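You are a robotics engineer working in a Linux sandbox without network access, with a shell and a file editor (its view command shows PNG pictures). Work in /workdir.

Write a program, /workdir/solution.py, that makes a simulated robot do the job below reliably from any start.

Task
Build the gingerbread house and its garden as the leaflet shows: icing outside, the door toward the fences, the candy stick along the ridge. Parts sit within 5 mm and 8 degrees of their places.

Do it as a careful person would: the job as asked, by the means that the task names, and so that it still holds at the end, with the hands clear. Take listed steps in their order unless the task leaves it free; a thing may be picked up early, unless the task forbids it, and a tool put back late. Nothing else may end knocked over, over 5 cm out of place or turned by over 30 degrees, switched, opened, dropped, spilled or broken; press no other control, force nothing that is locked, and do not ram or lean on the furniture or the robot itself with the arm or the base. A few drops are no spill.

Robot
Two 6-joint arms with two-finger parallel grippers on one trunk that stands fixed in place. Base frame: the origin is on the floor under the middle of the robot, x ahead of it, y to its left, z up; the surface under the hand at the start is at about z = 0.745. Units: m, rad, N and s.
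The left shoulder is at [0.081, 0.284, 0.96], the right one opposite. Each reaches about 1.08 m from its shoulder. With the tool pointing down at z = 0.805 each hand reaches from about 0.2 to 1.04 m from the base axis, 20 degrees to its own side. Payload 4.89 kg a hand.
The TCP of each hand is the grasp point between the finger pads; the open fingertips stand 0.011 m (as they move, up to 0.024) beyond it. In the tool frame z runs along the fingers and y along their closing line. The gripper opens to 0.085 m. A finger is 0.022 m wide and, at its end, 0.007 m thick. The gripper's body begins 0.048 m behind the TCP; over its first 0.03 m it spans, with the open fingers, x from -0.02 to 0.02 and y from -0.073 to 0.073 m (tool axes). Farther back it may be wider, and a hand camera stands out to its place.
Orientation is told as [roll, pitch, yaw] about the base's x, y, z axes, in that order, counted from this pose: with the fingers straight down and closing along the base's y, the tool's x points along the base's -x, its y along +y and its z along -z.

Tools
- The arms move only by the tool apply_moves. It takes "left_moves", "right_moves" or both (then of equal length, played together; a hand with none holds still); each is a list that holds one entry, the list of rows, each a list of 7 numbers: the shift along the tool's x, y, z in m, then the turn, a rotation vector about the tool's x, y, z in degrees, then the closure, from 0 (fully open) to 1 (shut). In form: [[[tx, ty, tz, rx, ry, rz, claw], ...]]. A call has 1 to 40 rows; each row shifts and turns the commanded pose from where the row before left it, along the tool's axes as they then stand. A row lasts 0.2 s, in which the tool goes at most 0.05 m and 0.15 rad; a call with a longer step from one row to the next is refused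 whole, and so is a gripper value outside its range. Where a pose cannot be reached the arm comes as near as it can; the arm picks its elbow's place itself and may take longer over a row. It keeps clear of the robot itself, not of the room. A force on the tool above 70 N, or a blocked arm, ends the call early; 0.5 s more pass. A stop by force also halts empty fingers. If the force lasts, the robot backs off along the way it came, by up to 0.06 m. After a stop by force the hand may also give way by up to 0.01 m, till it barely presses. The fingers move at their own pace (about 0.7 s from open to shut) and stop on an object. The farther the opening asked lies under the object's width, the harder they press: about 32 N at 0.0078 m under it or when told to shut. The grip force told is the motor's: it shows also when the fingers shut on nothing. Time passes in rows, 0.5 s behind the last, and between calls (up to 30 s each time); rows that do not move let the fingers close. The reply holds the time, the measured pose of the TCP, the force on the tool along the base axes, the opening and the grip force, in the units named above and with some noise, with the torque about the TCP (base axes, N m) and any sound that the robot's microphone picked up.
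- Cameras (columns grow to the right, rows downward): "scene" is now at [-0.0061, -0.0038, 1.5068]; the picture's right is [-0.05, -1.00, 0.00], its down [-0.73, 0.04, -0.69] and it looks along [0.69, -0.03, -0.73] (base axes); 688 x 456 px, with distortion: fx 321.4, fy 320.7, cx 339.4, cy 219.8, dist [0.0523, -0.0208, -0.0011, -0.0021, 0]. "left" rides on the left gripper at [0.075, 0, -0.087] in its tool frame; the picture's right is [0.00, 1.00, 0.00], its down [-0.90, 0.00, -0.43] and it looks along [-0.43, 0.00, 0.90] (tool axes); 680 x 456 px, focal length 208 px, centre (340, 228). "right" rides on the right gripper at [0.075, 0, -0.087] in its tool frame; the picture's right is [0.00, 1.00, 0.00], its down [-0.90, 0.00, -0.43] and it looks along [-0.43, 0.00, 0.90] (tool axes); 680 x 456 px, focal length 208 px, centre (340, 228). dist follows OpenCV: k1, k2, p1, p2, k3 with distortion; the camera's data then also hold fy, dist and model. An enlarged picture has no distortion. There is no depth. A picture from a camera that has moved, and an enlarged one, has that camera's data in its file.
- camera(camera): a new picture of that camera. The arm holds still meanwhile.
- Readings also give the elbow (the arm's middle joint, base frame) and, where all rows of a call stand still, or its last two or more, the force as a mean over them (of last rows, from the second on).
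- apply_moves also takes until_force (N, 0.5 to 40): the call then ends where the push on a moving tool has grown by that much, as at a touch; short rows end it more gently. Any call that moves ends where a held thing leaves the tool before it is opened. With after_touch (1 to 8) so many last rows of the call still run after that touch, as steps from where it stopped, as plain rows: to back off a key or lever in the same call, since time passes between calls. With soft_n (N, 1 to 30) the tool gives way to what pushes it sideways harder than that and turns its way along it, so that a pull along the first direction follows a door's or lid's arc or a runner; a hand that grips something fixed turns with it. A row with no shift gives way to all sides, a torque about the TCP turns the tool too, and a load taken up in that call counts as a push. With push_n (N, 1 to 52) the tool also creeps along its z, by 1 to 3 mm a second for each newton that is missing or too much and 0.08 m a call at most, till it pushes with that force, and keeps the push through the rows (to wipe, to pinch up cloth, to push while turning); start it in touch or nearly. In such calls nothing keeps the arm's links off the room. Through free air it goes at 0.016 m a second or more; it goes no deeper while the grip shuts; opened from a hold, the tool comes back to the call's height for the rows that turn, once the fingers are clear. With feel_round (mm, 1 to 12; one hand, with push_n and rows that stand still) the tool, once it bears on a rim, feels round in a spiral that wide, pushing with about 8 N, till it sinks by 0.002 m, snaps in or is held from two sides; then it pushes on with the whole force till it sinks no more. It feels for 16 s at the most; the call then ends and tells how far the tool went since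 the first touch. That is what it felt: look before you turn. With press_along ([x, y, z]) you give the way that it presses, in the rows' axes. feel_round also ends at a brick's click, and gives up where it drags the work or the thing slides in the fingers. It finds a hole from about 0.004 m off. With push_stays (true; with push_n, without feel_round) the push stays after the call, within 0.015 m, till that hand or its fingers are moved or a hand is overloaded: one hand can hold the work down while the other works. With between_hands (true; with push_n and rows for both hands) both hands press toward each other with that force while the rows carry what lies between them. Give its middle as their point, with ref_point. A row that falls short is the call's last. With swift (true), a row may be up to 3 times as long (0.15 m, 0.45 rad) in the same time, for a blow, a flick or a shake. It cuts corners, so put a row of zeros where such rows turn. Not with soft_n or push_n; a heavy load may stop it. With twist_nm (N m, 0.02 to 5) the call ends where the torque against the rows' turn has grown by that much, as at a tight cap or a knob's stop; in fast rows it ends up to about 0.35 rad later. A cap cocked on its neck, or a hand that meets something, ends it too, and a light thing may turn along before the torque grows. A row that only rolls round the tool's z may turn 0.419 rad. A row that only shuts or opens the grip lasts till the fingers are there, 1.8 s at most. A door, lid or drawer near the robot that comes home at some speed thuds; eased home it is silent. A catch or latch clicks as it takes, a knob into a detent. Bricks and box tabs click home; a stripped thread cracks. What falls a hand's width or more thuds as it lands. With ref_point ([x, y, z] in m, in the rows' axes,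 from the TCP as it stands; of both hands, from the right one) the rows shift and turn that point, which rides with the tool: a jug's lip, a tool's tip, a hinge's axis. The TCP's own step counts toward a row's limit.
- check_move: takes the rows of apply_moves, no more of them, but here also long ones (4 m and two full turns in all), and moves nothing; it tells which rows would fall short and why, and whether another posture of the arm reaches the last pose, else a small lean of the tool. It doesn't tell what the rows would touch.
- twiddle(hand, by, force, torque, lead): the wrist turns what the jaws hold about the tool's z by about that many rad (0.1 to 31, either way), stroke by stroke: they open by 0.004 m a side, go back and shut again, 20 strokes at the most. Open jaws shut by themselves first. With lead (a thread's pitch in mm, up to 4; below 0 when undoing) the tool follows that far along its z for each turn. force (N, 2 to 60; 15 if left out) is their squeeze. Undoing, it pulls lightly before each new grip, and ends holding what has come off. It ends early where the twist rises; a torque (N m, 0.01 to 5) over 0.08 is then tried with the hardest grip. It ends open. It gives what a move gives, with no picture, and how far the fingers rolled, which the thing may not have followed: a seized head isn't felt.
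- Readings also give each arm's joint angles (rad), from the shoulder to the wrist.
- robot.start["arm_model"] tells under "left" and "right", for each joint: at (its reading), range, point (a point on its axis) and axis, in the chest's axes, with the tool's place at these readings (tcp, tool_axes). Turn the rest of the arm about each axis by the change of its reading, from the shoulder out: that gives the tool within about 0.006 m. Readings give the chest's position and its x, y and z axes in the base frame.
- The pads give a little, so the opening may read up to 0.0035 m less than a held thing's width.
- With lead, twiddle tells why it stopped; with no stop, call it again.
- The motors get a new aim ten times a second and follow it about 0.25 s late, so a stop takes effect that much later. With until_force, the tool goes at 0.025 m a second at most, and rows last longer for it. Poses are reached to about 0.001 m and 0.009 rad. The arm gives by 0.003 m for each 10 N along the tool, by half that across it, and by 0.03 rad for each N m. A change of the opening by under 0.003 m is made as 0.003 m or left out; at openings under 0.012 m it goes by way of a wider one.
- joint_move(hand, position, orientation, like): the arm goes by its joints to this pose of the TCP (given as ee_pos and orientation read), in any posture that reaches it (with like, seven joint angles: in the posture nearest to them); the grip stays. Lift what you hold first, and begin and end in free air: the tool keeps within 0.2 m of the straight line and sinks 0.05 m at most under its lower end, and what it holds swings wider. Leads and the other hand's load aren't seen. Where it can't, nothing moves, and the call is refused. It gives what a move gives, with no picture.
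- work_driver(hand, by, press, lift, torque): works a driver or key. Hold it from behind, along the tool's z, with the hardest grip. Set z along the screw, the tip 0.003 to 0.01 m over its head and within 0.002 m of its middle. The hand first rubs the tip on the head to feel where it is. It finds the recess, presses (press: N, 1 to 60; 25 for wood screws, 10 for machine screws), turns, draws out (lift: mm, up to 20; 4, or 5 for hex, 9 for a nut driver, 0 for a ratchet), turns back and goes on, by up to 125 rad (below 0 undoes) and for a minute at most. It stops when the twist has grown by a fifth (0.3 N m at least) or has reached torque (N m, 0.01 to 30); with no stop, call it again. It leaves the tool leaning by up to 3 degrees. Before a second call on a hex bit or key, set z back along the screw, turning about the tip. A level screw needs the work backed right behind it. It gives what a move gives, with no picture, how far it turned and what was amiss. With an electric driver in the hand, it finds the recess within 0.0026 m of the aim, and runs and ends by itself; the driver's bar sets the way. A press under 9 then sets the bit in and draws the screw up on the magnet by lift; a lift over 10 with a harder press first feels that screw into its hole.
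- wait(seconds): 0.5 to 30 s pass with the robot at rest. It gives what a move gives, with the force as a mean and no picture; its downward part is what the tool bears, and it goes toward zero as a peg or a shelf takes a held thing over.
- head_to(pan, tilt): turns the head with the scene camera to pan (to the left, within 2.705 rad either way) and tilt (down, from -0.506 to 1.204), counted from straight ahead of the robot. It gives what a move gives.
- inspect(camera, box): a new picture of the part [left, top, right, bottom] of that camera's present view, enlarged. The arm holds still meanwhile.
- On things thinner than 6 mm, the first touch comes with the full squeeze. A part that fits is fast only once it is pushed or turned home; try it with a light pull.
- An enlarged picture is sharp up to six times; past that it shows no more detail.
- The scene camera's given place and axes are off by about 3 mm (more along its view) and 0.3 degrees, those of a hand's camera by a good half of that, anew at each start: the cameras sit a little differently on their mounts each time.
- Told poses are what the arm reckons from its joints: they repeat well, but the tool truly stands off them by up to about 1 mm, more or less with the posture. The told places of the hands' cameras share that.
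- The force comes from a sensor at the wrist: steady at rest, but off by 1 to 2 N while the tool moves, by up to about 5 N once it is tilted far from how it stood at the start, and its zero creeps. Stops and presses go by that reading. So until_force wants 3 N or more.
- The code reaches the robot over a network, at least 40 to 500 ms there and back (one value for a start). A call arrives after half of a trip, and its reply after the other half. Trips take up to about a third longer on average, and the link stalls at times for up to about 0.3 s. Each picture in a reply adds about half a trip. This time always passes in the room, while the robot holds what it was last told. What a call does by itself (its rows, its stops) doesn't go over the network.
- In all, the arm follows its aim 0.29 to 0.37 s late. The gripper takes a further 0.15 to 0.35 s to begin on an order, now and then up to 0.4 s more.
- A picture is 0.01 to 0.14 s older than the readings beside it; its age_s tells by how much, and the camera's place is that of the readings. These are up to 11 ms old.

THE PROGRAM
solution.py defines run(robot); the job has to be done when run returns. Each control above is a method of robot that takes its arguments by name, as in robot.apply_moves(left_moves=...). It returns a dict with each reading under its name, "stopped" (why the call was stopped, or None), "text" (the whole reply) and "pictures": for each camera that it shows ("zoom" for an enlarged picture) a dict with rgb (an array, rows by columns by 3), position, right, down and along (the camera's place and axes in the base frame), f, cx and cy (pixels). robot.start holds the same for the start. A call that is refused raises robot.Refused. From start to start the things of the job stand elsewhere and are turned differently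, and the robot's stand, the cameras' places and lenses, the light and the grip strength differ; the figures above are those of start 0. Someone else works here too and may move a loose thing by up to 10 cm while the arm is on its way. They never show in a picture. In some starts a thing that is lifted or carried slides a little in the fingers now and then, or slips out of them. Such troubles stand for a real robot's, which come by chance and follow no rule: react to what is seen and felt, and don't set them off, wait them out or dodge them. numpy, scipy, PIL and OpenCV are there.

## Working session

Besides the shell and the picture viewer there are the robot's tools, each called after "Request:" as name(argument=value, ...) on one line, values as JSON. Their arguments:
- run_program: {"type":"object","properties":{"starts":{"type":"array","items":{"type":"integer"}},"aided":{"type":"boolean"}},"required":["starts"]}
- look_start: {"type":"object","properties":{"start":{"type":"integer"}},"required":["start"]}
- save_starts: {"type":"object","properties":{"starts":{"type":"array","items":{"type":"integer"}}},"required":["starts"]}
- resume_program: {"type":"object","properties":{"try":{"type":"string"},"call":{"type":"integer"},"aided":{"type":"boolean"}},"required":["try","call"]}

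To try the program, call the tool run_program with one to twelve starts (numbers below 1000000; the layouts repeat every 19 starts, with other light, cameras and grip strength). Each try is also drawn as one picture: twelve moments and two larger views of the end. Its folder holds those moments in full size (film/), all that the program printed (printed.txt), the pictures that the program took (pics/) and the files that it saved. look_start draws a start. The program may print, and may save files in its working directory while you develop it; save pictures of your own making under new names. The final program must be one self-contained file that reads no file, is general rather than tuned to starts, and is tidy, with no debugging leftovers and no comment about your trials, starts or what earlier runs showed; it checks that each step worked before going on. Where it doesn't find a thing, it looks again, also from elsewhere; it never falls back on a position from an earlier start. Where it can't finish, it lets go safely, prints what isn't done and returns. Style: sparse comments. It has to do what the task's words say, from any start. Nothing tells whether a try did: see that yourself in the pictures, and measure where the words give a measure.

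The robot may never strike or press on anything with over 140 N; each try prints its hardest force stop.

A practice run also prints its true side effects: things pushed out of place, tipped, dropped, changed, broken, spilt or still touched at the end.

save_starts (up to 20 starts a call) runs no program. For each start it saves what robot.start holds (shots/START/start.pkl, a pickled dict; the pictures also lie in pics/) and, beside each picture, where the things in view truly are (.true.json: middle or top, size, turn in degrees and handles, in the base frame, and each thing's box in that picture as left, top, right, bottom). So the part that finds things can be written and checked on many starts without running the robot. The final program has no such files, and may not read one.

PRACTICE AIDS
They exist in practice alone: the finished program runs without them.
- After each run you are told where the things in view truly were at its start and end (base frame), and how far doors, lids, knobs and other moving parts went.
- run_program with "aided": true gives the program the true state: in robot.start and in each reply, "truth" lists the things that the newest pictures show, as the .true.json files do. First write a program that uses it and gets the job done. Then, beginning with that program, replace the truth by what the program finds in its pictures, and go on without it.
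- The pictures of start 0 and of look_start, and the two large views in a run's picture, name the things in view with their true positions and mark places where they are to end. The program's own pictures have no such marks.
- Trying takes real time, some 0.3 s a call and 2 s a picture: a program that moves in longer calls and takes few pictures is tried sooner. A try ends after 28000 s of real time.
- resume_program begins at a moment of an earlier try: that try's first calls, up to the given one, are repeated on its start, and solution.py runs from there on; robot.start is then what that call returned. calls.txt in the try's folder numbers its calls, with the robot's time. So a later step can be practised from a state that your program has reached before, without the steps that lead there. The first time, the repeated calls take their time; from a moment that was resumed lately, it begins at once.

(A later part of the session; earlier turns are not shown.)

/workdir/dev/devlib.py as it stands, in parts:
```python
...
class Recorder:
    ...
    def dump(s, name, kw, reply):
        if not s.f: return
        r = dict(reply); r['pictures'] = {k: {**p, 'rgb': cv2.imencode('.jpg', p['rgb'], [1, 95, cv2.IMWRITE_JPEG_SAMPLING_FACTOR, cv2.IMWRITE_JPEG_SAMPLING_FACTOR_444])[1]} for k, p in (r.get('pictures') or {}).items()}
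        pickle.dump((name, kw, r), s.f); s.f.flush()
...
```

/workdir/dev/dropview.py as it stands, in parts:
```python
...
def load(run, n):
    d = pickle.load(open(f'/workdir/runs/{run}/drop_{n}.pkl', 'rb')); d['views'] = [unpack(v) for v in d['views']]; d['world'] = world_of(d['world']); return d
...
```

```bash
cd /workdir; wc -l dev/src/*.py dev/devlib.py; cat dev/src/d_arm.py; cat dev/devlib.py
```

```text
    89 dev/src/a_math.py
   232 dev/src/b_shapes.py
   378 dev/src/c_vision.py
   162 dev/src/d_arm.py
   334 dev/src/e_world.py
   403 dev/src/f_plan.py
   416 dev/src/g_build.py
    64 dev/devlib.py
  2078 total


# ---------------------------------------------------------------- an arm

UPPER_ARM, FOREARM, WRIST_ASIDE, WRIST_LINK, HAND = 0.425, 0.392, 0.134, 0.1, 0.242
STRETCH, SPIN, OPEN = 0.811, 2.98, 0.085


class Trouble(Exception):
    """A step did not go as planned."""


class Mishap(Trouble):
    """A step failed that may work when it is done another way."""


class Arm:
    """A posture is the wrist's place, then its pitch, its sideways bend and its spin."""

    def __init__(self, robot, name):
        self.robot, self.name = robot, name
        self.side = 1 if name == "left" else -1
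        self.shoulder = np.array([0.06, 0.42 * self.side, 0.96])
        self.home = at(490, 440 * self.side, 1100, 26 * self.side) @ turn(X, -32 * DEG * self.side) @ DOWN
        self.read(robot.start)
        self.opening, self.load, self.grasp, self.hold = OPEN, None, None, None

    def read(self, reply):
        angles, position = reply[self.name + "_orientation"], reply[self.name + "_ee_pos"]
        self.pose = frame(Rotation.from_euler("xyz", angles).as_matrix(), position) @ DOWN
        self.width = reply[self.name + "_grip_width"]
        self.squeeze = reply[self.name + "_grip_force"]
        self.force = np.array(reply.get(self.name + "_mean force", reply[self.name + "_ft_force"]))

    def axes(self, wrist):
        x, y, _ = wrist - self.shoulder
        pan = np.arctan2(y, x) + self.side * np.arcsin(min(WRIST_ASIDE / np.hypot(x, y), 1))
        return np.array([np.cos(pan), np.sin(pan), 0]), np.array([-np.sin(pan), np.cos(pan), 0])

    def posture(self, T):
        x, z = T[:3, 0], T[:3, 2]
        wrist = T[:3, 3] - HAND * z
        out, across = self.axes(wrist)
        link = unit(np.cross(z, across))
        return np.r_[wrist, np.arctan2(-link[2], link @ out), np.arccos(np.clip(z @ across, -1, 1)),
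                     np.arctan2(x @ np.cross(link, z), -x @ link)]

    def pose_of(self, q):
        out, across = self.axes(q[:3])
        link = np.cos(q[3]) * out - np.sin(q[3]) * Z
        z = np.cos(q[4]) * across + np.sin(q[4]) * np.cross(across, link)
        x = np.sin(q[5]) * np.cross(link, z) - np.cos(q[5]) * link
        return frame(np.c_[x, np.cross(z, x), z], q[:3] + HAND * z)

    def span(self, q):
        """From the shoulder to the forearm's end: outward and upward."""
        v = q[:3] - self.shoulder
        return np.array([v @ self.axes(q[:3])[0] - WRIST_LINK * np.cos(q[3]), v[2] + WRIST_LINK * np.sin(q[3])])

    def spare(self, T):
        """Reach to spare at a pose; negative where the arm cannot take it."""
        q = self.posture(T)
        span = self.span(q)
        if abs(q[5]) > SPIN or not 0.3 < q[4] < 2.8 or not -2.0 < q[3] < 1.1 or span[0] < 0.2:
            return -1.0
        return STRETCH - np.linalg.norm(span)

    def drawn_in(self, q, spare=0.002):
        """The posture, moved toward the shoulder as far as the reach asks."""
        q = q.copy()
        for _ in range(3):
            out, up = self.span(q)
            excess = out - np.sqrt(max((STRETCH - spare) ** 2 - up ** 2, 0.1))
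            q[:3] -= max(excess, 0) * unit((q[:3] - self.shoulder) * (1, 1, 0))
        return q

    def balls(self, T):
        """Centres and radii of balls that fill the arm from its elbow to its hand."""
        q = self.posture(T)
        out, across = self.axes(q[:3])
        inward, span = -self.side * across, self.span(q)
        reach = min(np.linalg.norm(span), STRETCH)
        lean = np.arctan2(*span) - np.arccos((UPPER_ARM ** 2 + reach ** 2 - FOREARM ** 2) / (2 * UPPER_ARM * reach))
        elbow = self.shoulder + UPPER_ARM * (np.sin(lean) * out + np.cos(lean) * Z)
        end = self.shoulder + span[0] * out + span[1] * Z
        knee = end + WRIST_ASIDE * inward
        link, z = unit(q[:3] - knee), T[:3, 2]
        links = [(elbow, end, 14), (end - 0.03 * inward, knee, 6), (knee - 0.03 * link, q[:3], 5),
                 (q[:3] - 0.03 * z, q[:3] + 0.08 * z, 5)]
        centres = np.vstack([np.linspace(a, b, count) for a, b, count in links])
        return np.c_[centres, np.full(len(centres), 0.05)]

    def follow(self, poses, **options):
        """Plays the poses as rows; tells whether a stop ended them early."""
        claw = float(np.clip(1 - self.opening / OPEN, 0, 1))
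        for k in range(0, len(poses), 40):
            way = [self.pose] + poses[k:k + 40]
            steps = [to_twist(inv(a) @ b) for a, b in zip(way, way[1:])]
            rows = [[*map(float, d[:3]), *map(float, d[3:] / DEG), claw] for d in steps]
            reply = self.robot.apply_moves(**{self.name + "_moves": [rows]}, **options)
            self.read(reply)
            log(self, reply, options)  # DEV
            if reply["stopped"]:
                return True
            distance, angle = gap(way[-1], self.pose)
            if any("out of reach" in key for key in reply) or distance > 0.012 or angle > 0.05:
                raise Mishap("the arm fell short")
        return False

    def go(self, T, step=0.04, **options):
        return self.follow(line(self.pose, T, step), **options)

    def lower(self, T, point, step, up=Z, **options):
        """Brings a point of the tool over its place at pose T, and down to it; small turns would jolt it."""
        way = carry(T, point) - carry(self.pose, point)
        down = (way @ up) * up
        across = int(np.linalg.norm(way - down) / 0.004) + 1
        n = max(int(np.linalg.norm(down) / step) + 1, across)
        shifts = [(way - down) * min(k / across, 1) + down * min(k / n, 1) for k in range(1, n + 4)]
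        return self.follow([shift(by) @ self.pose for by in shifts], **options)

    def rise(self, height, step=0.004, up=Z):
        return self.go(self.pose_of(self.drawn_in(self.posture(shift(up * height) @ self.pose), 0)), step)

    def turn_to(self, T, within=0.009):
        if gap(self.pose, T)[1] > within:
            self.go(T, 0.008, until_force=5)

    def grip(self, opening):
        self.opening = opening
        self.follow([self.pose])

    def pinch(self, grasp):
        """Closes on a part. The full squeeze crushes a biscuit, so the fingers feel their way onto it."""
        if grasp.squeeze:
            return self.grip(grasp.squeeze)
        self.grip(grasp.width + 0.2 * MM)
        for k in range(10):
            closed = self.width
            self.grip(min(closed + 4 * MM, OPEN))
            self.grip(closed - (0.85 + 0.06 * k) * MM)
            if self.squeeze > 1.6 or self.width < grasp.width - 3.6 * MM:
                return

    def release(self):
        self.load = self.hold = None
        self.grip(self.grasp.release)

    def holds(self):
        if self.squeeze < 0.7:
            self.read(self.robot.wait(seconds=0.5))
        return self.squeeze >= 0.7

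    def sweep(self, postures):
        """Poses along straight lines between postures, short enough for rows."""
        poses = []
        for a, b in zip(postures, postures[1:]):
            fine = [self.pose_of(a + (b - a) * t) for t in np.linspace(0, 1, 7)]
            worst = np.max([gap(A, B) for A, B in zip(fine, fine[1:])], axis=0) * 6
            n = int(np.ceil(max(worst / (0.042, 0.13)) - 0.02))
            poses += [self.pose_of(a + (b - a) * k / n) for k in range(1, n + 1)]
        return poses


import pickle, time, os
T0 = time.time(); CAP = 1500
class TimeUp(BaseException): pass
_run = run
def run(robot):
    try: _run(robot)
    except TimeUp: print('dev time cap')
    note('END real', round(time.time() - T0), 'cpu', round(time.process_time()))
def note(*a):
    with np.printoptions(precision=2, suppress=True, linewidth=250, legacy='1.25'):
        a = [' '.join(str(x).split()).replace('[ ', '[') if isinstance(x, np.ndarray) else x for x in a]
        print(*a, file=open('log.txt', 'a'))
def fmt(T):
    d = to_twist(T); return np.r_[d[:3] / MM, d[3:] / DEG]
def log(arm, r, options):
    extra = [(k, v) for k, v in r.items() if not k.startswith(('left_', 'right_', 'left j', 'right j', 'chest', 'head')) and k not in ('t', 'text', 'stopped', 'pictures', 'truth')]
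    note('    #%d' % Recorder.n, r['t'], arm.name[0], arm.pose[:3, 3] / MM, 'F', arm.force, 'w %.1f' % (arm.width / MM), 'g', r[arm.name + '_grip_force'], options or '', (r['stopped'] or '')[:110].replace('the force on the tool changed by as much as was asked', 'TOUCH').split('; the command')[0], [k for k, v in extra if not k.startswith('stopped in')] or '')
def show(tag, views, bodies, blockers=()):
    ims = []
    for view in views:
        im = view.rgb[:, :, ::-1].clip(0, 255).astype(np.uint8).copy()
        for b in bodies:
            _, uv, n, t = edge_samples(view, b, [*bodies, *blockers], 6)
            if not len(uv): continue
            off, w = edge_peaks(edge_strength(view, uv, n, t, 4))
            for p, o in zip(uv.round().astype(int), ((w > 0.12) & (abs(off) < 1.5)).any(1)):
                cv2.circle(im, (int(p[0]), int(p[1])), 1, (0, 255, 0) if o else (255, 0, 255), -1)
        ims.append(cv2.resize(im, (680, 456)))
    ims += [ims[0] * 0] * (len(ims) % 2)
    cv2.imwrite('s%03d_%s.jpg' % (Recorder.n, tag), np.vstack([np.hstack(ims[k:k + 2]) for k in range(0, len(ims), 2)]))
class Recorder:
    n = 0
    def __init__(s, robot):
        s.r = robot; s.start = robot.start
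        if 'left' not in (s.start.get('pictures') or {}): s.start = robot.camera(camera='left'); s.start['pictures'].update(robot.camera(camera='right')['pictures'])
        pass; s.Refused = robot.Refused; s.f = None if os.environ.get('REPLAY') else open('calls.pkl', 'wb'); s.dump('start', {}, s.start); s.seen = [robot.start.get('truth') or []]; Recorder.it = s
    def dump(s, name, kw, reply):
        if not s.f: return
        r = dict(reply); r['pictures'] = {k: {**p, 'rgb': cv2.imencode('.jpg', p['rgb'], [1, 95, cv2.IMWRITE_JPEG_SAMPLING_FACTOR, cv2.IMWRITE_JPEG_SAMPLING_FACTOR_444])[1]} for k, p in (r.get('pictures') or {}).items()}
        pickle.dump((name, kw, r), s.f); s.f.flush()
    @property
    def truth(s): return s.seen[-1]
    def truths(s, n):
        return list({(t['name'], tuple(t['centre'])): t for L in s.seen[-n:] for t in (L['things'] if isinstance(L, dict) else L)}.values())
    def __getattr__(s, name):
        def call(**kw):
            if time.time() - T0 > CAP: note('TROUBLE dev time cap'); raise TimeUp
            reply = getattr(s.r, name)(**kw); Recorder.n += 1; s.dump(name, kw, reply)
            if reply.get('pictures') and reply.get('truth') is not None: s.seen = s.seen[-9:] + [reply['truth']]
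            return reply
        return call
def pack(v):
    d = {k: x for k, x in vars(v).items() if k not in ('rgb', 'camera', 'hands', 'closed')}
    d['jpg'] = cv2.imencode('.png', (v.rgb * 0.75).clip(0, 255).round().astype(np.uint8))[1]
    d['hands'] = [(h.shape.key, h.pose) for h in v.hands]; d['name'] = v.camera.name
    return d
def dump_world(w):
    return dict(boards={n: b.pose for n, b in w.boards.items()}, leaflet=w.leaflet.pose,
                parts=[(p.kind, p.pose, next((n for n, b in w.boards.items() if b is p.board), None), p.mark) for p in w.parts])
_gs = gripper_shape
def gripper_shape(*key):
    s = _gs(*key); s.key = key; return s
```

```bash
cd /workdir; cat dev/grips.py; python3 dev/grips.py 028 | head -150
```

```text
import re,sys,glob
for r in sorted(sum((glob.glob(f'/workdir/runs/{a}*') for a in sys.argv[1:]),[])):
    kind=None;seq=[];out=[]
    for l in open(r+'/log.txt'):
        if l.startswith('fetch'): kind=l.split()[1]; seq=[]
        m=re.search(r'w ([\d.]+) g ([\d.]+)\s*$',l)
        if m and kind: seq.append((float(m[1]),float(m[2])))
        if l.startswith('hold') and kind:
            if kind in('gable','side','tree','man','fence'):
                s=' '.join(f'{w}/{g}' for w,g in seq if not (w>10 and w<12))
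                out.append(f'{kind}:{s}' if seq[-1][1]>6 else f'{kind[0]}{len(seq)//2}:{seq[-1][1]}')
            kind=None
    print(r[14:],' | '.join(out))
028_start105 g1:1.9 | g2:2.2 | s3:1.9 | s3:3.1 | t2:3.2 | t3:3.6 | m2:2.1
028_start106 g2:2.3 | g3:2.9 | s3:2.2 | s4:2.5 | t2:2.3 | t3:2.0 | m3:2.2
028_start107 gable:7.6/0.0 7.6/0.0 7.3/0.1 7.3/1.0 6.7/1.1 6.4/19.6 | gable:8.1/0.1 12.0/0.0 8.1/0.1 12.0/0.0 6.7/1.6 6.4/19.6 | side:8.1/0.1 12.0/0.1 8.1/0.0 12.0/0.1 8.1/0.2 12.0/0.1 6.7/0.9 6.4/19.2 | s3:1.7 | t3:1.7 | t3:2.1 | m4:2.2 | fence:7.6/0.0 7.6/0.1 7.3/0.1 6.7/0.6 6.4/19.1
028_start108 g1:2.2 | g3:1.9 | s2:1.7 | s3:2.1 | t2:2.6 | t2:1.9 | m3:2.3
028_start109 g2:1.8 | gable:7.5/0.0 7.2/0.1 6.7/0.2 5.5/28.9 | s4:2.5 | s2:1.8 | t3:3.4 | tree:6.7/0.0 6.1/29.5 | man:7.2/0.0 6.7/0.6 6.4/28.9
028_start110 g1:2.0 | gable:7.6/0.1 7.2/0.4 6.7/1.4 6.5/20.7 | s2:2.1 | s2:1.7 | tree:7.6/0.0 7.2/0.1 6.7/0.6 6.7/20.7 | t2:2.0 | man:7.9/0.1 12.0/0.2 6.7/1.3 6.5/20.5
```

```bash
cd /workdir; cat > dev/gripdata.py <<'E'
import pickle,glob,sys,re,numpy as np
out=[]
for r in sorted(glob.glob('/workdir/runs/0*')):
    n=int(r.split('/')[-1][:3])
    if n<int(sys.argv[1]): continue
    try: f=open(r+'/calls.pkl','rb')
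    except: continue
    last={}
    seq=[]
    while True:
        try: name,kw,rep=pickle.load(f)
        except Exception: break
        if name=='apply_moves':
            for h in('left','right'):
                if h+'_moves' in kw:
                    rows=kw[h+'_moves'][0]
                    ask=(1-rows[-1][6])*85
                    if len(rows)==1 and ask<14:
                        seq.append((h,round(ask,2),round(rep[h+'_grip_width']*1000,2),rep[h+'_grip_force'],rep['t']))
                    elif seq:
                        out.append((r.split('/')[-1],seq,rep[h+'_grip_width']*1000,rep[h+'_grip_force'])); seq=[]
pickle.dump(out,open('/workdir/dev/gripdata.pkl','wb'))
print(len(out))
E
python3 dev/gripdata.py 20; python3 - <<'E'
import pickle
D=pickle.load(open('/workdir/dev/gripdata.pkl','rb'))
for r,seq,w,g in D:
    if r[:3] in('028',) and any(s[1]<7 for s in seq):
        print(r[9:],' '.join(f'{a}>{w_}/{f}' for h,a,w_,f,t in seq),'| then %.1f/%.1f'%(w,g))
E
```

```text
493
105 7.2>7.2/0.8 11.2>11.2/0.0 6.35>6.8/1.9 | then 6.8/2.2
105 7.2>7.6/0.0 11.6>11.5/0.1 6.75>7.2/0.1 11.2>11.2/0.1 6.29>6.8/2.2 | then 6.8/2.1
105 7.2>7.6/0.1 11.6>11.5/0.1 6.75>7.2/0.1 11.2>11.2/0.1 6.29>7.2/0.2 11.2>11.2/0.0 6.23>6.8/1.9 | then 6.8/2.5
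105 7.2>7.6/0.1 11.6>11.5/0.0 6.75>7.2/0.6 11.2>11.2/0.1 6.29>7.2/0.8 11.2>10.8/0.0 6.23>6.8/3.1 | then 6.8/2.7
105 7.2>7.2/0.1 11.2>11.2/0.1 6.35>7.2/0.8 11.2>10.8/0.0 6.29>6.8/3.2 | then 6.8/3.6
105 7.2>7.6/0.0 11.6>11.5/0.0 6.75>7.2/0.0 11.2>11.2/0.0 6.29>7.2/1.5 11.2>10.8/0.1 6.23>6.8/3.6 | then 6.8/3.3
105 6.23>6.8/4.1 | then 6.8/3.9
105 7.2>7.6/0.0 11.6>11.5/0.2 6.75>7.2/0.6 11.2>11.2/0.0 6.29>7.2/2.1 | then 6.8/1.8
106 7.2>7.2/0.2 11.2>11.2/0.0 6.35>6.8/1.2 10.8>10.8/0.0 5.89>6.8/2.3 | then 6.8/2.6
106 7.2>7.2/0.0 11.2>11.2/0.1 6.35>7.2/0.3 11.2>10.8/0.1 6.29>6.8/1.3 10.8>10.8/0.1 5.83>6.8/2.9 | then 6.8/3.1
106 7.2>7.5/0.5 11.5>11.6/0.1 6.65>7.2/0.3 11.2>11.2/0.1 6.29>7.2/0.9 11.2>10.8/0.0 6.23>6.8/2.2 | then 6.8/2.2
106 7.2>7.5/0.0 11.5>11.6/0.1 6.65>7.2/0.0 11.2>11.2/0.0 6.29>7.2/1.2 11.2>11.2/0.0 6.23>6.8/1.5 10.8>10.8/0.0 5.77>6.8/2.5 | then 6.8/2.5
106 7.2>7.2/0.2 11.2>11.2/0.1 6.35>6.8/0.4 10.8>10.8/0.1 5.89>6.8/2.3 | then 6.8/2.2
106 7.2>7.5/0.0 11.5>11.6/0.1 6.65>7.5/0.1 11.5>11.6/0.1 6.59>6.8/0.3 10.8>10.8/0.1 5.83>6.8/2.0 | then 6.8/1.9
106 5.83>6.8/1.8 | then 6.8/2.2
106 7.2>7.5/0.0 11.5>11.6/0.1 6.65>7.2/0.1 11.2>11.2/0.0 6.29>6.8/0.2 10.8>10.8/0.0 5.83>6.8/2.2 | then 6.8/1.8
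107 7.2>7.6/0.0 11.6>11.5/0.1 6.75>7.6/0.0 11.6>11.5/0.1 6.69>7.3/0.1 11.3>11.2/0.1 6.33>7.3/1.0 11.3>10.9/0.0 6.27>6.7/1.1 10.7>10.9/0.1 5.61>6.4/19.6 | then 6.4/19.9
107 5.61>6.4/19.3 | then 6.4/19.4
107 7.2>8.1/0.1 12.1>12.0/0.0 7.25>8.1/0.1 12.1>12.0/0.0 7.19>6.7/1.6 10.7>10.9/0.1 5.73>6.4/19.6 | then 6.4/18.7
107 5.73>6.4/19.2 | then 6.4/18.9
107 7.2>8.1/0.1 12.1>12.0/0.1 7.25>8.1/0.0 12.1>12.0/0.1 7.19>8.1/0.2 12.1>12.0/0.1 7.13>6.7/0.9 10.7>10.9/0.1 5.67>6.4/19.2 | then 6.4/19.1
107 7.2>7.6/0.0 11.6>11.5/0.1 6.75>7.3/0.1 11.3>11.2/0.1 6.39>7.3/0.6 11.3>11.2/0.1 6.33>6.7/1.7 | then 6.7/2.0
107 7.2>7.6/0.1 11.6>11.5/0.0 6.75>7.6/0.1 11.6>11.5/0.1 6.69>7.3/0.4 11.3>11.2/0.1 6.33>7.3/1.2 11.3>10.9/0.1 6.27>6.7/2.2 | then 6.7/1.9
107 7.2>7.6/0.0 11.6>11.5/0.1 6.75>7.6/0.1 11.6>11.5/0.0 6.69>7.3/0.1 11.3>11.2/0.0 6.33>6.7/0.6 10.7>10.9/0.1 5.67>6.4/19.1 | then 6.4/19.2
108 7.2>6.8/0.1 10.8>10.8/0.2 5.95>6.8/2.2 | then 6.8/2.0
108 7.2>7.6/0.2 11.6>11.5/0.1 6.75>7.2/0.1 11.2>11.2/0.0 6.29>6.8/0.9 10.8>10.8/0.1 5.83>6.8/1.9 | then 6.8/2.3
108 7.2>7.2/0.1 11.2>11.5/0.1 6.35>7.2/0.5 11.2>11.2/0.1 6.29>6.8/1.7 | then 6.8/1.3
108 7.2>7.6/0.0 11.6>11.5/0.1 6.75>7.2/0.0 11.2>11.2/0.0 6.29>6.8/0.8 10.8>10.8/0.0 5.83>6.8/2.1 | then 6.8/1.9
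108 7.2>7.9/0.0 11.9>11.9/0.1 7.05>6.8/1.5 10.8>10.8/0.0 5.89>6.8/2.6 | then 6.8/2.7
108 7.2>7.6/0.0 11.6>11.5/0.1 6.75>6.8/0.1 10.8>10.8/0.0 5.89>6.8/1.9 | then 6.8/1.8
108 7.2>7.6/0.1 11.6>11.5/0.0 6.75>7.2/0.0 11.2>11.2/0.0 6.29>6.8/1.5 10.8>10.8/0.1 5.83>6.8/2.3 | then 6.8/2.6
109 7.2>7.5/0.0 11.5>11.6/0.0 6.65>7.2/0.1 11.2>11.3/0.0 6.29>6.7/0.2 10.7>10.7/0.1 5.73>5.5/28.9 | then 5.2/28.6
109 7.2>7.5/0.0 11.5>11.6/0.0 6.65>7.2/0.0 11.2>11.3/0.0 6.29>6.7/1.8 | then 6.7/2.0
109 7.2>8.1/0.2 12.1>11.9/0.1 7.25>8.1/0.0 12.1>11.9/0.0 7.19>7.5/0.1 11.5>11.6/0.0 6.53>6.7/3.4 | then 6.7/4.4
109 7.2>6.7/0.0 10.7>10.7/0.2 5.85>6.1/29.5 | then 6.1/29.5
109 7.2>7.2/0.0 11.2>11.3/0.0 6.35>6.7/0.6 10.7>10.7/0.1 5.79>6.4/28.9 | then 6.4/29.4
110 7.2>6.7/1.1 10.7>10.8/0.0 5.85>6.7/2.0 | then 6.7/2.5
110 5.85>6.7/2.2 | then 6.7/2.8
110 7.2>7.6/0.1 11.6>11.5/0.2 6.75>7.2/0.4 11.2>11.2/0.1 6.29>6.7/1.4 10.7>10.8/0.0 5.73>6.5/20.7 | then 6.5/20.1
110 7.2>7.9/0.2 11.9>12.0/0.3 7.05>6.7/1.5 10.7>10.8/0.0 5.79>6.7/2.1 | then 6.7/1.9
110 7.2>7.6/0.1 11.6>11.5/0.1 6.75>7.2/0.0 11.2>11.2/0.1 6.29>6.7/1.7 | then 6.7/1.0
110 7.2>7.6/0.0 11.6>11.5/0.0 6.75>7.2/0.1 11.2>11.2/0.1 6.29>6.7/0.6 10.7>10.8/0.1 5.73>6.7/20.7 | then 6.7/19.7
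110 5.73>6.7/20.1 | then 6.7/20.0
110 7.2>7.9/0.1 11.9>12.0/0.0 7.05>7.9/0.1 11.9>12.0/0.1 6.99>6.7/2.0 | then 6.7/1.9
110 7.2>7.9/0.1 11.9>12.0/0.2 7.05>6.7/1.3 10.7>10.8/0.1 5.79>6.5/20.5 | then 6.5/20.0
```

```bash
cd /workdir; python3 dev/gripdata.py 10; python3 - <<'E'
import pickle,collections,numpy as np
D=pickle.load(open('/workdir/dev/gripdata.pkl','rb'))
rows=[]
for r,seq,w,g in D:
    for p,s in zip(seq,seq[1:]):
        if p[1]>9.5 and 4.5<s[1]<7.6 and 5<s[2]<8.3:
            rows.append((s[1],p[2],s[2],s[3],r))
A=np.array([x[:4] for x in rows])
print(len(A))
for lo in np.arange(4.9,7.6,0.1):
    m=(A[:,0]>=lo-1e-6)&(A[:,0]<lo+0.1-1e-6)
    if m.any():
        f=A[m,3]; print('%.1f n=%3d high %3d  none(<.7) %3d weak(<1.6) %3d ok %3d'%(lo,m.sum(),(f>8).sum(),(f<.7).sum(),((f>=.7)&(f<1.6)).sum(),((f>=1.6)&(f<=8)).sum()), 'median ok %.1f'%np.median(f[f<8]) if (f<8).any() else '')
print([ (x[0],x[1],x[2],x[3],x[4]) for x in rows if x[3]>8 and x[0]>5.82])
E
```

```text
609
691
5.0 n= 17 high   9  none(<.7)   1 weak(<1.6)   0 ok   7 median ok 5.1
5.2 n=  2 high   1  none(<.7)   0 weak(<1.6)   0 ok   1 median ok 3.3
5.4 n= 18 high   7  none(<.7)   3 weak(<1.6)   0 ok   8 median ok 2.9
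5.6 n=  6 high   3  none(<.7)   0 weak(<1.6)   0 ok   3 median ok 2.9
5.7 n= 11 high   6  none(<.7)   0 weak(<1.6)   1 ok   4 median ok 2.3
5.8 n= 22 high   1  none(<.7)   1 weak(<1.6)   0 ok  20 median ok 2.3
5.9 n= 77 high   2  none(<.7)   0 weak(<1.6)   7 ok  68 median ok 2.4
6.0 n=  5 high   0  none(<.7)   0 weak(<1.6)   0 ok   5 median ok 2.3
6.1 n=169 high   8  none(<.7)  33 weak(<1.6)  26 ok 102 median ok 1.9
6.2 n= 28 high   0  none(<.7)   4 weak(<1.6)  12 ok  12 median ok 1.5
6.3 n= 12 high   0  none(<.7)   6 weak(<1.6)   4 ok   2 median ok 0.7
6.4 n=  6 high   0  none(<.7)   0 weak(<1.6)   3 ok   3 median ok 1.5
6.5 n=  5 high   0  none(<.7)   2 weak(<1.6)   1 ok   2 median ok 1.5
6.6 n= 85 high   0  none(<.7)  17 weak(<1.6)  26 ok  42 median ok 1.5
6.7 n= 16 high   0  none(<.7)  16 weak(<1.6)   0 ok   0 median ok 0.1
6.8 n= 93 high   0  none(<.7)  85 weak(<1.6)   5 ok   3 median ok 0.1
6.9 n= 54 high   0  none(<.7)  11 weak(<1.6)  33 ok  10 median ok 1.1
7.0 n=  5 high   0  none(<.7)   1 weak(<1.6)   3 ok   1 median ok 1.5
7.1 n= 11 high   0  none(<.7)   6 weak(<1.6)   1 ok   4 median ok 0.2
7.2 n= 14 high   0  none(<.7)  14 weak(<1.6)   0 ok   0 median ok 0.1
7.4 n= 12 high   0  none(<.7)  12 weak(<1.6)   0 ok   0 median ok 0.1
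7.5 n=  4 high   0  none(<.7)   4 weak(<1.6)   0 ok   0 median ok 0.0
[(6.1, 11.5, 6.1, 19.7, '022_start10'), (6.1, 11.3, 5.5, 25.3, '022_start6'), (6.1, 11.7, 6.2, 15.6, '023_start15'), (5.95, 11.2, 6.4, 15.8, '025_start16'), (6.1, 11.6, 6.5, 15.9, '025_start17'), (6.1, 11.2, 6.9, 27.6, '026_start14'), (5.95, 11.2, 7.2, 15.7, '026_start16'), (6.1, 10.4, 6.4, 15.3, '026_start16'), (6.1, 10.4, 6.8, 14.2, '026_start16'), (6.1, 10.4, 6.8, 16.3, '026_start17'), (5.85, 10.7, 6.1, 29.5, '028_start109')]
```

```bash
cd /workdir; cat dev/src/a_math.py dev/src/b_shapes.py; cat dev/mk.sh dev/mks.sh
```

```text
"""Builds the gingerbread house and its garden in the order of the leaflet."""
from contextlib import suppress
from copy import copy
from functools import cached_property, lru_cache
from itertools import chain

import cv2
import numpy as np
from numpy.linalg import inv
from scipy.ndimage import maximum_filter1d
from scipy.spatial import Delaunay, KDTree
from scipy.spatial.transform import Rotation

MM = 1e-3
DEG = np.pi / 180
X, Y, Z = np.eye(3)
DOWN = np.diag([-1.0, 1.0, -1.0, 1.0])


# ---------------------------------------------------------------- poses

def frame(R=np.eye(3), p=(0, 0, 0)):
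    T = np.eye(4)
    T[:3, :3], T[:3, 3] = R, p
    return T


def shift(x, y=None, z=None):
    return frame(p=x if y is None else (x, y, z))


def turn(axis, angle=1.0):
    return frame(Rotation.from_rotvec(np.asarray(axis, float) * angle).as_matrix())


def carry(T, points):
    return points @ T[:3, :3].T + T[:3, 3]


def to_pose(twist):
    return shift(twist[:3]) @ turn(twist[3:])


def to_twist(T):
    return np.r_[T[:3, 3], Rotation.from_matrix(T[:3, :3]).as_rotvec()]


def gap(A, B):
    """Distance and angle between two poses."""
    d = to_twist(inv(A) @ B)
    return np.linalg.norm(d[:3]), np.linalg.norm(d[3:])


def unit(v):
    return v / (np.linalg.norm(v, axis=-1, keepdims=True) + 1e-12)


def wrap(angle):
    return (angle + np.pi) % (2 * np.pi) - np.pi


def yaw_of(T):
    return np.arctan2(T[1, 0], T[0, 0])


def swing(a, b):
    """Rotation vector of the shortest turn from direction a to direction b."""
    axis = np.cross(a, b)
    return unit(axis) * np.arctan2(np.linalg.norm(axis), a @ b)


def raised(T, height):
    return shift(0, 0, height) @ T


def way_out(T):
    """The direction nearest to upward in which a tool's fingers slide off what is between them."""
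    return unit(Z - T[2, 1] * T[:3, 1])


def backed(T, distance):
    return shift(way_out(T) * distance) @ T


def line(A, B, step, angle_step=0.14):
    """Poses along the straight way from A (left out) to B."""
    d = to_twist(inv(A) @ B)
    n = int(np.ceil(max(np.linalg.norm(d[:3]) / step, np.linalg.norm(d[3:]) / angle_step, 1e-6)))
    return [A @ to_pose(d * k / n) for k in range(1, n + 1)]


# ---------------------------------------------------------------- the kit (sizes in mm)

def at(x, y, z=0, yaw=0):
    return shift(x * MM, y * MM, z * MM) @ turn(Z, yaw * DEG)


def normal_of(face):
    return unit(np.cross(face - face[0], np.roll(face, -1, 0) - face[0]).sum(0))


def prism(outline, y0, y1):
    """Faces of an anticlockwise outline in x and z, drawn out along y."""
    front, back = (np.array([(x, y, z) for x, z in outline]) * MM for y in (y0, y1))
    rim = [np.array([front[i], front[i - 1], back[i - 1], back[i]]) for i in range(len(front))]
    return [front, back[::-1]] + rim


def block(x0, x1, y0, y1, z0, z1):
    return prism([(x0, z0), (x1, z0), (x1, z1), (x0, z1)], y0, y1)


def box(x0, x1, y0, y1, z0, z1):
    """Pose and half sizes."""
    return at((x0 + x1) / 2, (y0 + y1) / 2, (z0 + z1) / 2), np.array([x1 - x0, y1 - y0, z1 - z0]) * MM / 2


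def box_gap(points, boxes):
    """The least distance from the points to the boxes."""
    gaps = [np.linalg.norm(np.maximum(abs(carry(inv(place), points)) - half, 0), axis=1).min(initial=1)
            for place, half in boxes]
    return min(gaps)


def lathe(profile, place=np.eye(4), n=20):
    """Faces of a profile of (radius, z), listed upward, turned about z."""
    a = np.arange(n) * 2 * np.pi / n
    rings = [carry(place, np.c_[r * np.cos(a), r * np.sin(a), np.full(n, z)] * MM) for r, z in profile]
    walls = [np.array([lo[i - 1], lo[i], hi[i], hi[i - 1]])
             for lo, hi in zip(rings, rings[1:]) for i in range(n)]
    return [rings[0][::-1], rings[-1]] + walls


def mirrored(half):
    return half + [(-x, z) for x, z in half[::-1] if x]


def triangles(face):
    if len(face) == 4:
        return face[[[0, 1, 2], [0, 2, 3]]]
    flat = np.delete(face, np.argmax(abs(normal_of(face))), 1).astype(np.float32) / MM
    keep = [t for t in Delaunay(flat).simplices
            if cv2.pointPolygonTest(flat, tuple(map(float, flat[t].mean(0))), False) > 0]
    return face[np.array(keep)]


def outline_marks(x0, x1, y0, y1, z, inward, colour):
    """Edges of a level rectangle whose inside (inward = 1) or outside (-1) has the colour."""
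    c = np.array([(x0, y0, z), (x1, y0, z), (x1, y1, z), (x0, y1, z)]) * MM
    return [(c[i - 1], c[i], Z, Z, inward * np.cross(Z, unit(c[i] - c[i - 1])), TONES[colour], (1, 0, 0))
            for i in range(4)]


class Shape:
    """Triangles that hide, edges that are fitted to pictures, and points on the surface."""

    def __init__(self, pieces, marks=(), fillet=0.0):
        edges, tris = list(marks), []
        for faces, colour in pieces:
            seen = {}
            for face in faces:
                n = normal_of(face)
                tris += [(t, n, colour or "") for t in triangles(face)]
                for a, b in zip(face, np.roll(face, -1, 0)):
                    key = frozenset((tuple(a.round(6)), tuple(b.round(6))))
                    if key in seen and colour:
                        m = seen[key]
                        radius = fillet if np.cross(n, m) @ unit(b - a) > 0.3 else 0.0
                        edges.append((a, b, n, m, -(n + m), TONES[colour], (0, n @ m < 0.75, radius)))
                    seen[key] = n
        self.tris, self.facing, self.colours = (np.array(column) for column in zip(*tris))
        self.edges = np.array(edges, float).reshape(-1, 7, 3)
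        self.corners = np.unique(self.tris.reshape(-1, 3).round(6), axis=0)
        self.middle = (self.corners.min(0) + self.corners.max(0)) / 2
        self.half = self.corners.max(0) - self.middle
        self.radius = np.linalg.norm(self.corners - self.middle, axis=1).max()

    @cached_property
    def surface(self):
        """Points about 2.5 mm apart, and the triangle of each."""
        found = []
        for a, b, c in self.tris:
            n = int(max(np.linalg.norm([a - b, b - c, c - a], axis=1)) / (2 * MM)) + 1
            u, v = np.array(np.triu_indices(n + 1))[:, :, None] / n
            found.append(a + u * (b - a) + (1 - v) * (c - a))
        owner = np.repeat(np.arange(len(found)), [len(points) for points in found])
        found = np.vstack(found)
        keep = np.unique((found / (2.5 * MM)).round() @ (1, 1e3, 1e6), return_index=True)[1]
        return found[keep], owner[keep]


def boxy(boxes, marks=(), colour=None):
    shape = Shape([([carry(place, face) for face in block(*np.outer(half / MM, (-1, 1)).ravel())], colour)
                   for place, half in boxes], marks)
    shape.boxes = boxes
    return shape


# Directions in (r, g, b) in which each colour stands out from what is around it.
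TONES = {"brown": (0.35, 0, -1), "white": (0, 0, 1), "tan": (1, 0, 0), "red": (0.6, -1, 0), "green": (-1, 1, -0.3),
         "pale": (0, 0, 0)}

TABLE, FLOOR = 0.745, 0.751
THICK, BOARD_TOP = 7 * MM, 10 * MM
HEAD_AT, HEAD_RADIUS = 46 * MM, 10.5 * MM
HEAD = [(4.2, -11.5), (7.6, -10), (9.6, -7.8), (10.5, -5)]
HEAD = [(r, 46 + z) for r, z in [(1, -12)] + HEAD + [(r, -z) for r, z in HEAD[::-1]] + [(1, 12)]]
GUMDROP = [(8, 7), (7.7, 14), (7.1, 18.5), (6, 20.4), (4.5, 21)]
MAN_HEAD = [(10.5 * np.cos(a), 56.5 + 10.5 * np.sin(a)) for a in np.arange(-54, 90, 18) * DEG]
OUTLINES = {
    "gable": [(45, 0), (45, 45.4), (51.7, 38.7), (64.5, 51.5), (59.5, 56.5), (53, 50), (0, 103)],
    "side": [(39, 0), (39, 55)],
    "tree": [(10, 0), (9.5, 17.6), (25.3, 17.6), (13.4, 37.6), (20.2, 37.6), (8.8, 55.3), (13.6, 55.3), (0, 77.6)],
    "man": [(14, 0), (14, 18), (9, 34), (21, 36), (23, 41), (21, 45), (5.5, 46)] + MAN_HEAD + [(0, 67)],
    "fence": [(30, 0), (30, 30), (22.5, 37), (15, 30), (7.5, 37), (0, 30)],
}
SHAPES = {kind: Shape([(prism(mirrored(half), -3.5, 3.5), "brown")], fillet=0.5 * MM)
          for kind, half in OUTLINES.items()}
SHAPES["roof"] = Shape([(block(-36.5, 36.5, -65, 65, 0, 7), "brown")]
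                       + [(lathe(GUMDROP, shift(0, y * MM, 0), 14), colour)
                          for y, colour in ((-42, "red"), (0, "green"), (42, "red"))], fillet=0.7 * MM)
SHAPES["candy"] = Shape([(lathe([(6, -55), (6, 55)], turn(X, np.pi / 2)), "white")])
SHAPES["lollipop"] = Shape([(lathe([(2.5, 0), (2.5, 35)]), "pale"), (lathe(HEAD), "red")])


def plate_of(kind):
    """The frame of a part's biscuit, whose -y face has the icing."""
    return at(0, 0, 3.5) @ turn(X, -np.pi / 2) if kind == "roof" else np.eye(4)


def roof_place(side):
    return at(0, 36.5, 101, 90 - 90 * side) @ turn(Y, 45 * DEG) @ at(38, 0)


# The leaflet's steps: kind, marking, place on the base. Icing is on a part's -y face, and
# the base's -y side is the one with the fences. All boards have z = 0 at FLOOR.
STEPS = [
    [("gable", "door", at(0, -12.5, -2)), ("gable", "window", at(0, 82.5, -2, 180))],
    [("side", "windows", at(41.5, 35, -2, 90)), ("side", "windows", at(-41.5, 35, -2, -90))],
    [("roof", None, roof_place(1)), ("roof", None, roof_place(-1))],
    [("candy", None, at(0, 35, 107.5))],
    [("tree", None, at(96, 35, -2)), ("tree", None, at(-96, 35, -2))],
    [("man", None, at(42, -50, -2)), ("lollipop", None, at(105, -50, -2)), ("lollipop", None, at(-105, -50, -2))],
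    [("fence", None, at(62, -87, -2)), ("fence", None, at(-62, -87, -2))],
]
SLOTS = {
    "base": [(kind, place) for step in STEPS for kind, _, place in step],
    "rack": [("gable", at(-50, 100)), ("gable", at(-50, 35)), ("side", at(-50, -30)), ("side", at(-50, -95)),
             ("tree", at(85, 100)), ("tree", at(85, 35)), ("man", at(85, -30)),
             ("lollipop", at(40, -95)), ("lollipop", at(100, -95))],
    "tray": [("fence", at(-60, -90)), ("fence", at(45, -90)), ("candy", at(103, 45, 14))],
}
LEDGES = [("candy", roof_place(side) @ at(-13.7, 0, 13)) for side in (1, -1)]
RAILS = {"rack": [(-109.5, 118, y - 12, y + 12) for y in (-95, -30, 35, 100)], "tray": [(-110, 95, -102, -78)]}


def slot_marks(slots, colour, play):
    marks = []
    for kind, place in slots:
        if kind in OUTLINES or kind == "lollipop":
            half = np.add((OUTLINES[kind][0][0], 3.5), play) if kind in OUTLINES else (2.85, 2.85)
            w, d = abs(place[:2, :2] @ half)
            x, y = place[:2, 3] / MM
            marks += outline_marks(x - w, x + w, y - d, y + d, 10, -1, colour)
    return marks


def tray_shape(name, extras):
    rails, slots = RAILS[name], SLOTS[name]
    rims = [(-130, 130, -135, -131), (-130, 130, 131, 135), (-130, -126, -131, 131), (126, 130, -131, 131)]
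    boxes = [(-130, 130, -135, 135, -6, 0)] + [(*r, 0, 3) for r in rims] + [(*r, 0, 10) for r in rails] + extras
    marks = outline_marks(-126.1, 126.1, -131.5, 131.5, 3, -1, "tan") + slot_marks(slots, "tan", (1.1, 0.7))
    for rail in rails:
        marks += outline_marks(*rail, 10, 1, "tan")
    return boxy([box(*sides) for sides in boxes], marks)


SHAPES["base"] = boxy([box(-125.9, 125.9, -100.8, 100.8, -2.4, 10), box(-130, 130, -105, 105, -6, -2.4)],
                      outline_marks(-126.3, 126.3, -101.3, 101.3, 10, 1, "white")
                      + outline_marks(-126, 126, -100.9, 100.9, -2.3, -1, "brown")
                      + slot_marks(SLOTS["base"], "white", (0.6, 0.35)))
SHAPES["rack"] = tray_shape("rack", [])
SHAPES["tray"] = tray_shape("tray", [(x, x + 6, y - 5, y + 5, 0, 14) for x in (90.5, 109.5) for y in (4, 86)])
SHAPES["leaflet"] = boxy([(at(0, 0, -6) @ turn(X, 60 * DEG) @ at(0, 148.5), np.array([210, 148.5, 1]) * MM)], (), "white")


# ---------------------------------------------------------------- the gripper (tool axes)

LENS = np.array([0.075, 0, -0.087])


def fingertip(width):
    """How far the fingertips stand beyond the TCP at an opening."""
    return np.sqrt(0.057 ** 2 - (width / 2 - 0.0058) ** 2) - 0.0327


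def gripper_boxes(width):
    """Poses and half sizes of the boxes that make up the gripper, its camera last."""
    h, tip = width / 2 / MM, fingertip(width) / MM
    bars = [((h + 3.75, tip), (h + 3.75, tip - 38), 7.5, 11),
            ((h + 10, tip - 6.5), (h + 10, tip - 46), 6, 7.5),
            ((h + 5, tip - 48), (h + 29.5, tip - 49), 13, 13.5),
            ((h + 9, tip - 37), (13, -83), 13, 19.5),
            ((h + 24, tip - 48), (58 + 0.15 * h, -66 - 0.55 * h), 13, 13.5),
            ((25, -92), (62, -68 - 0.5 * h), 20, 12),
            ((15, -49), (15, -105), 50, 19),
            ((18, -102), (18, -200), 40, 38)]
    boxes = []
    for a, b, thickness, half_x in bars:
        a, b = np.array([0, *a]) * MM, np.array([0, *b]) * MM
        along = unit(b - a)
        place = frame(np.c_[X, np.cross(along, X), along], (a + b) / 2)
        half = np.array([half_x * MM, thickness / 2 * MM, np.linalg.norm(b - a) / 2])
        boxes += [(place, half), (turn(Z, np.pi) @ place, half)]
    return boxes + [(shift(0.055, 0, -0.116), np.array([0.025, 0.008, 0.011])),
                    (shift(0.081, 0, -0.0996) @ turn(Y, -25.5 * DEG), np.array([0.016, 0.016, 0.0135]))]


@lru_cache
def gripper_shape(width, with_camera=True):
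    return boxy(gripper_boxes(width)[:None if with_camera else -2])
cd /workdir; cat dev/src/*.py dev/devlib.py $1 > solution.py; python3 -c "import solution"
# mks.sh "dict(gable=1)"
cd /workdir; (echo; echo "P_DROP = $1"; cat dev/sab.py) > /tmp/sab.py; sh dev/mk.sh /tmp/sab.py
```

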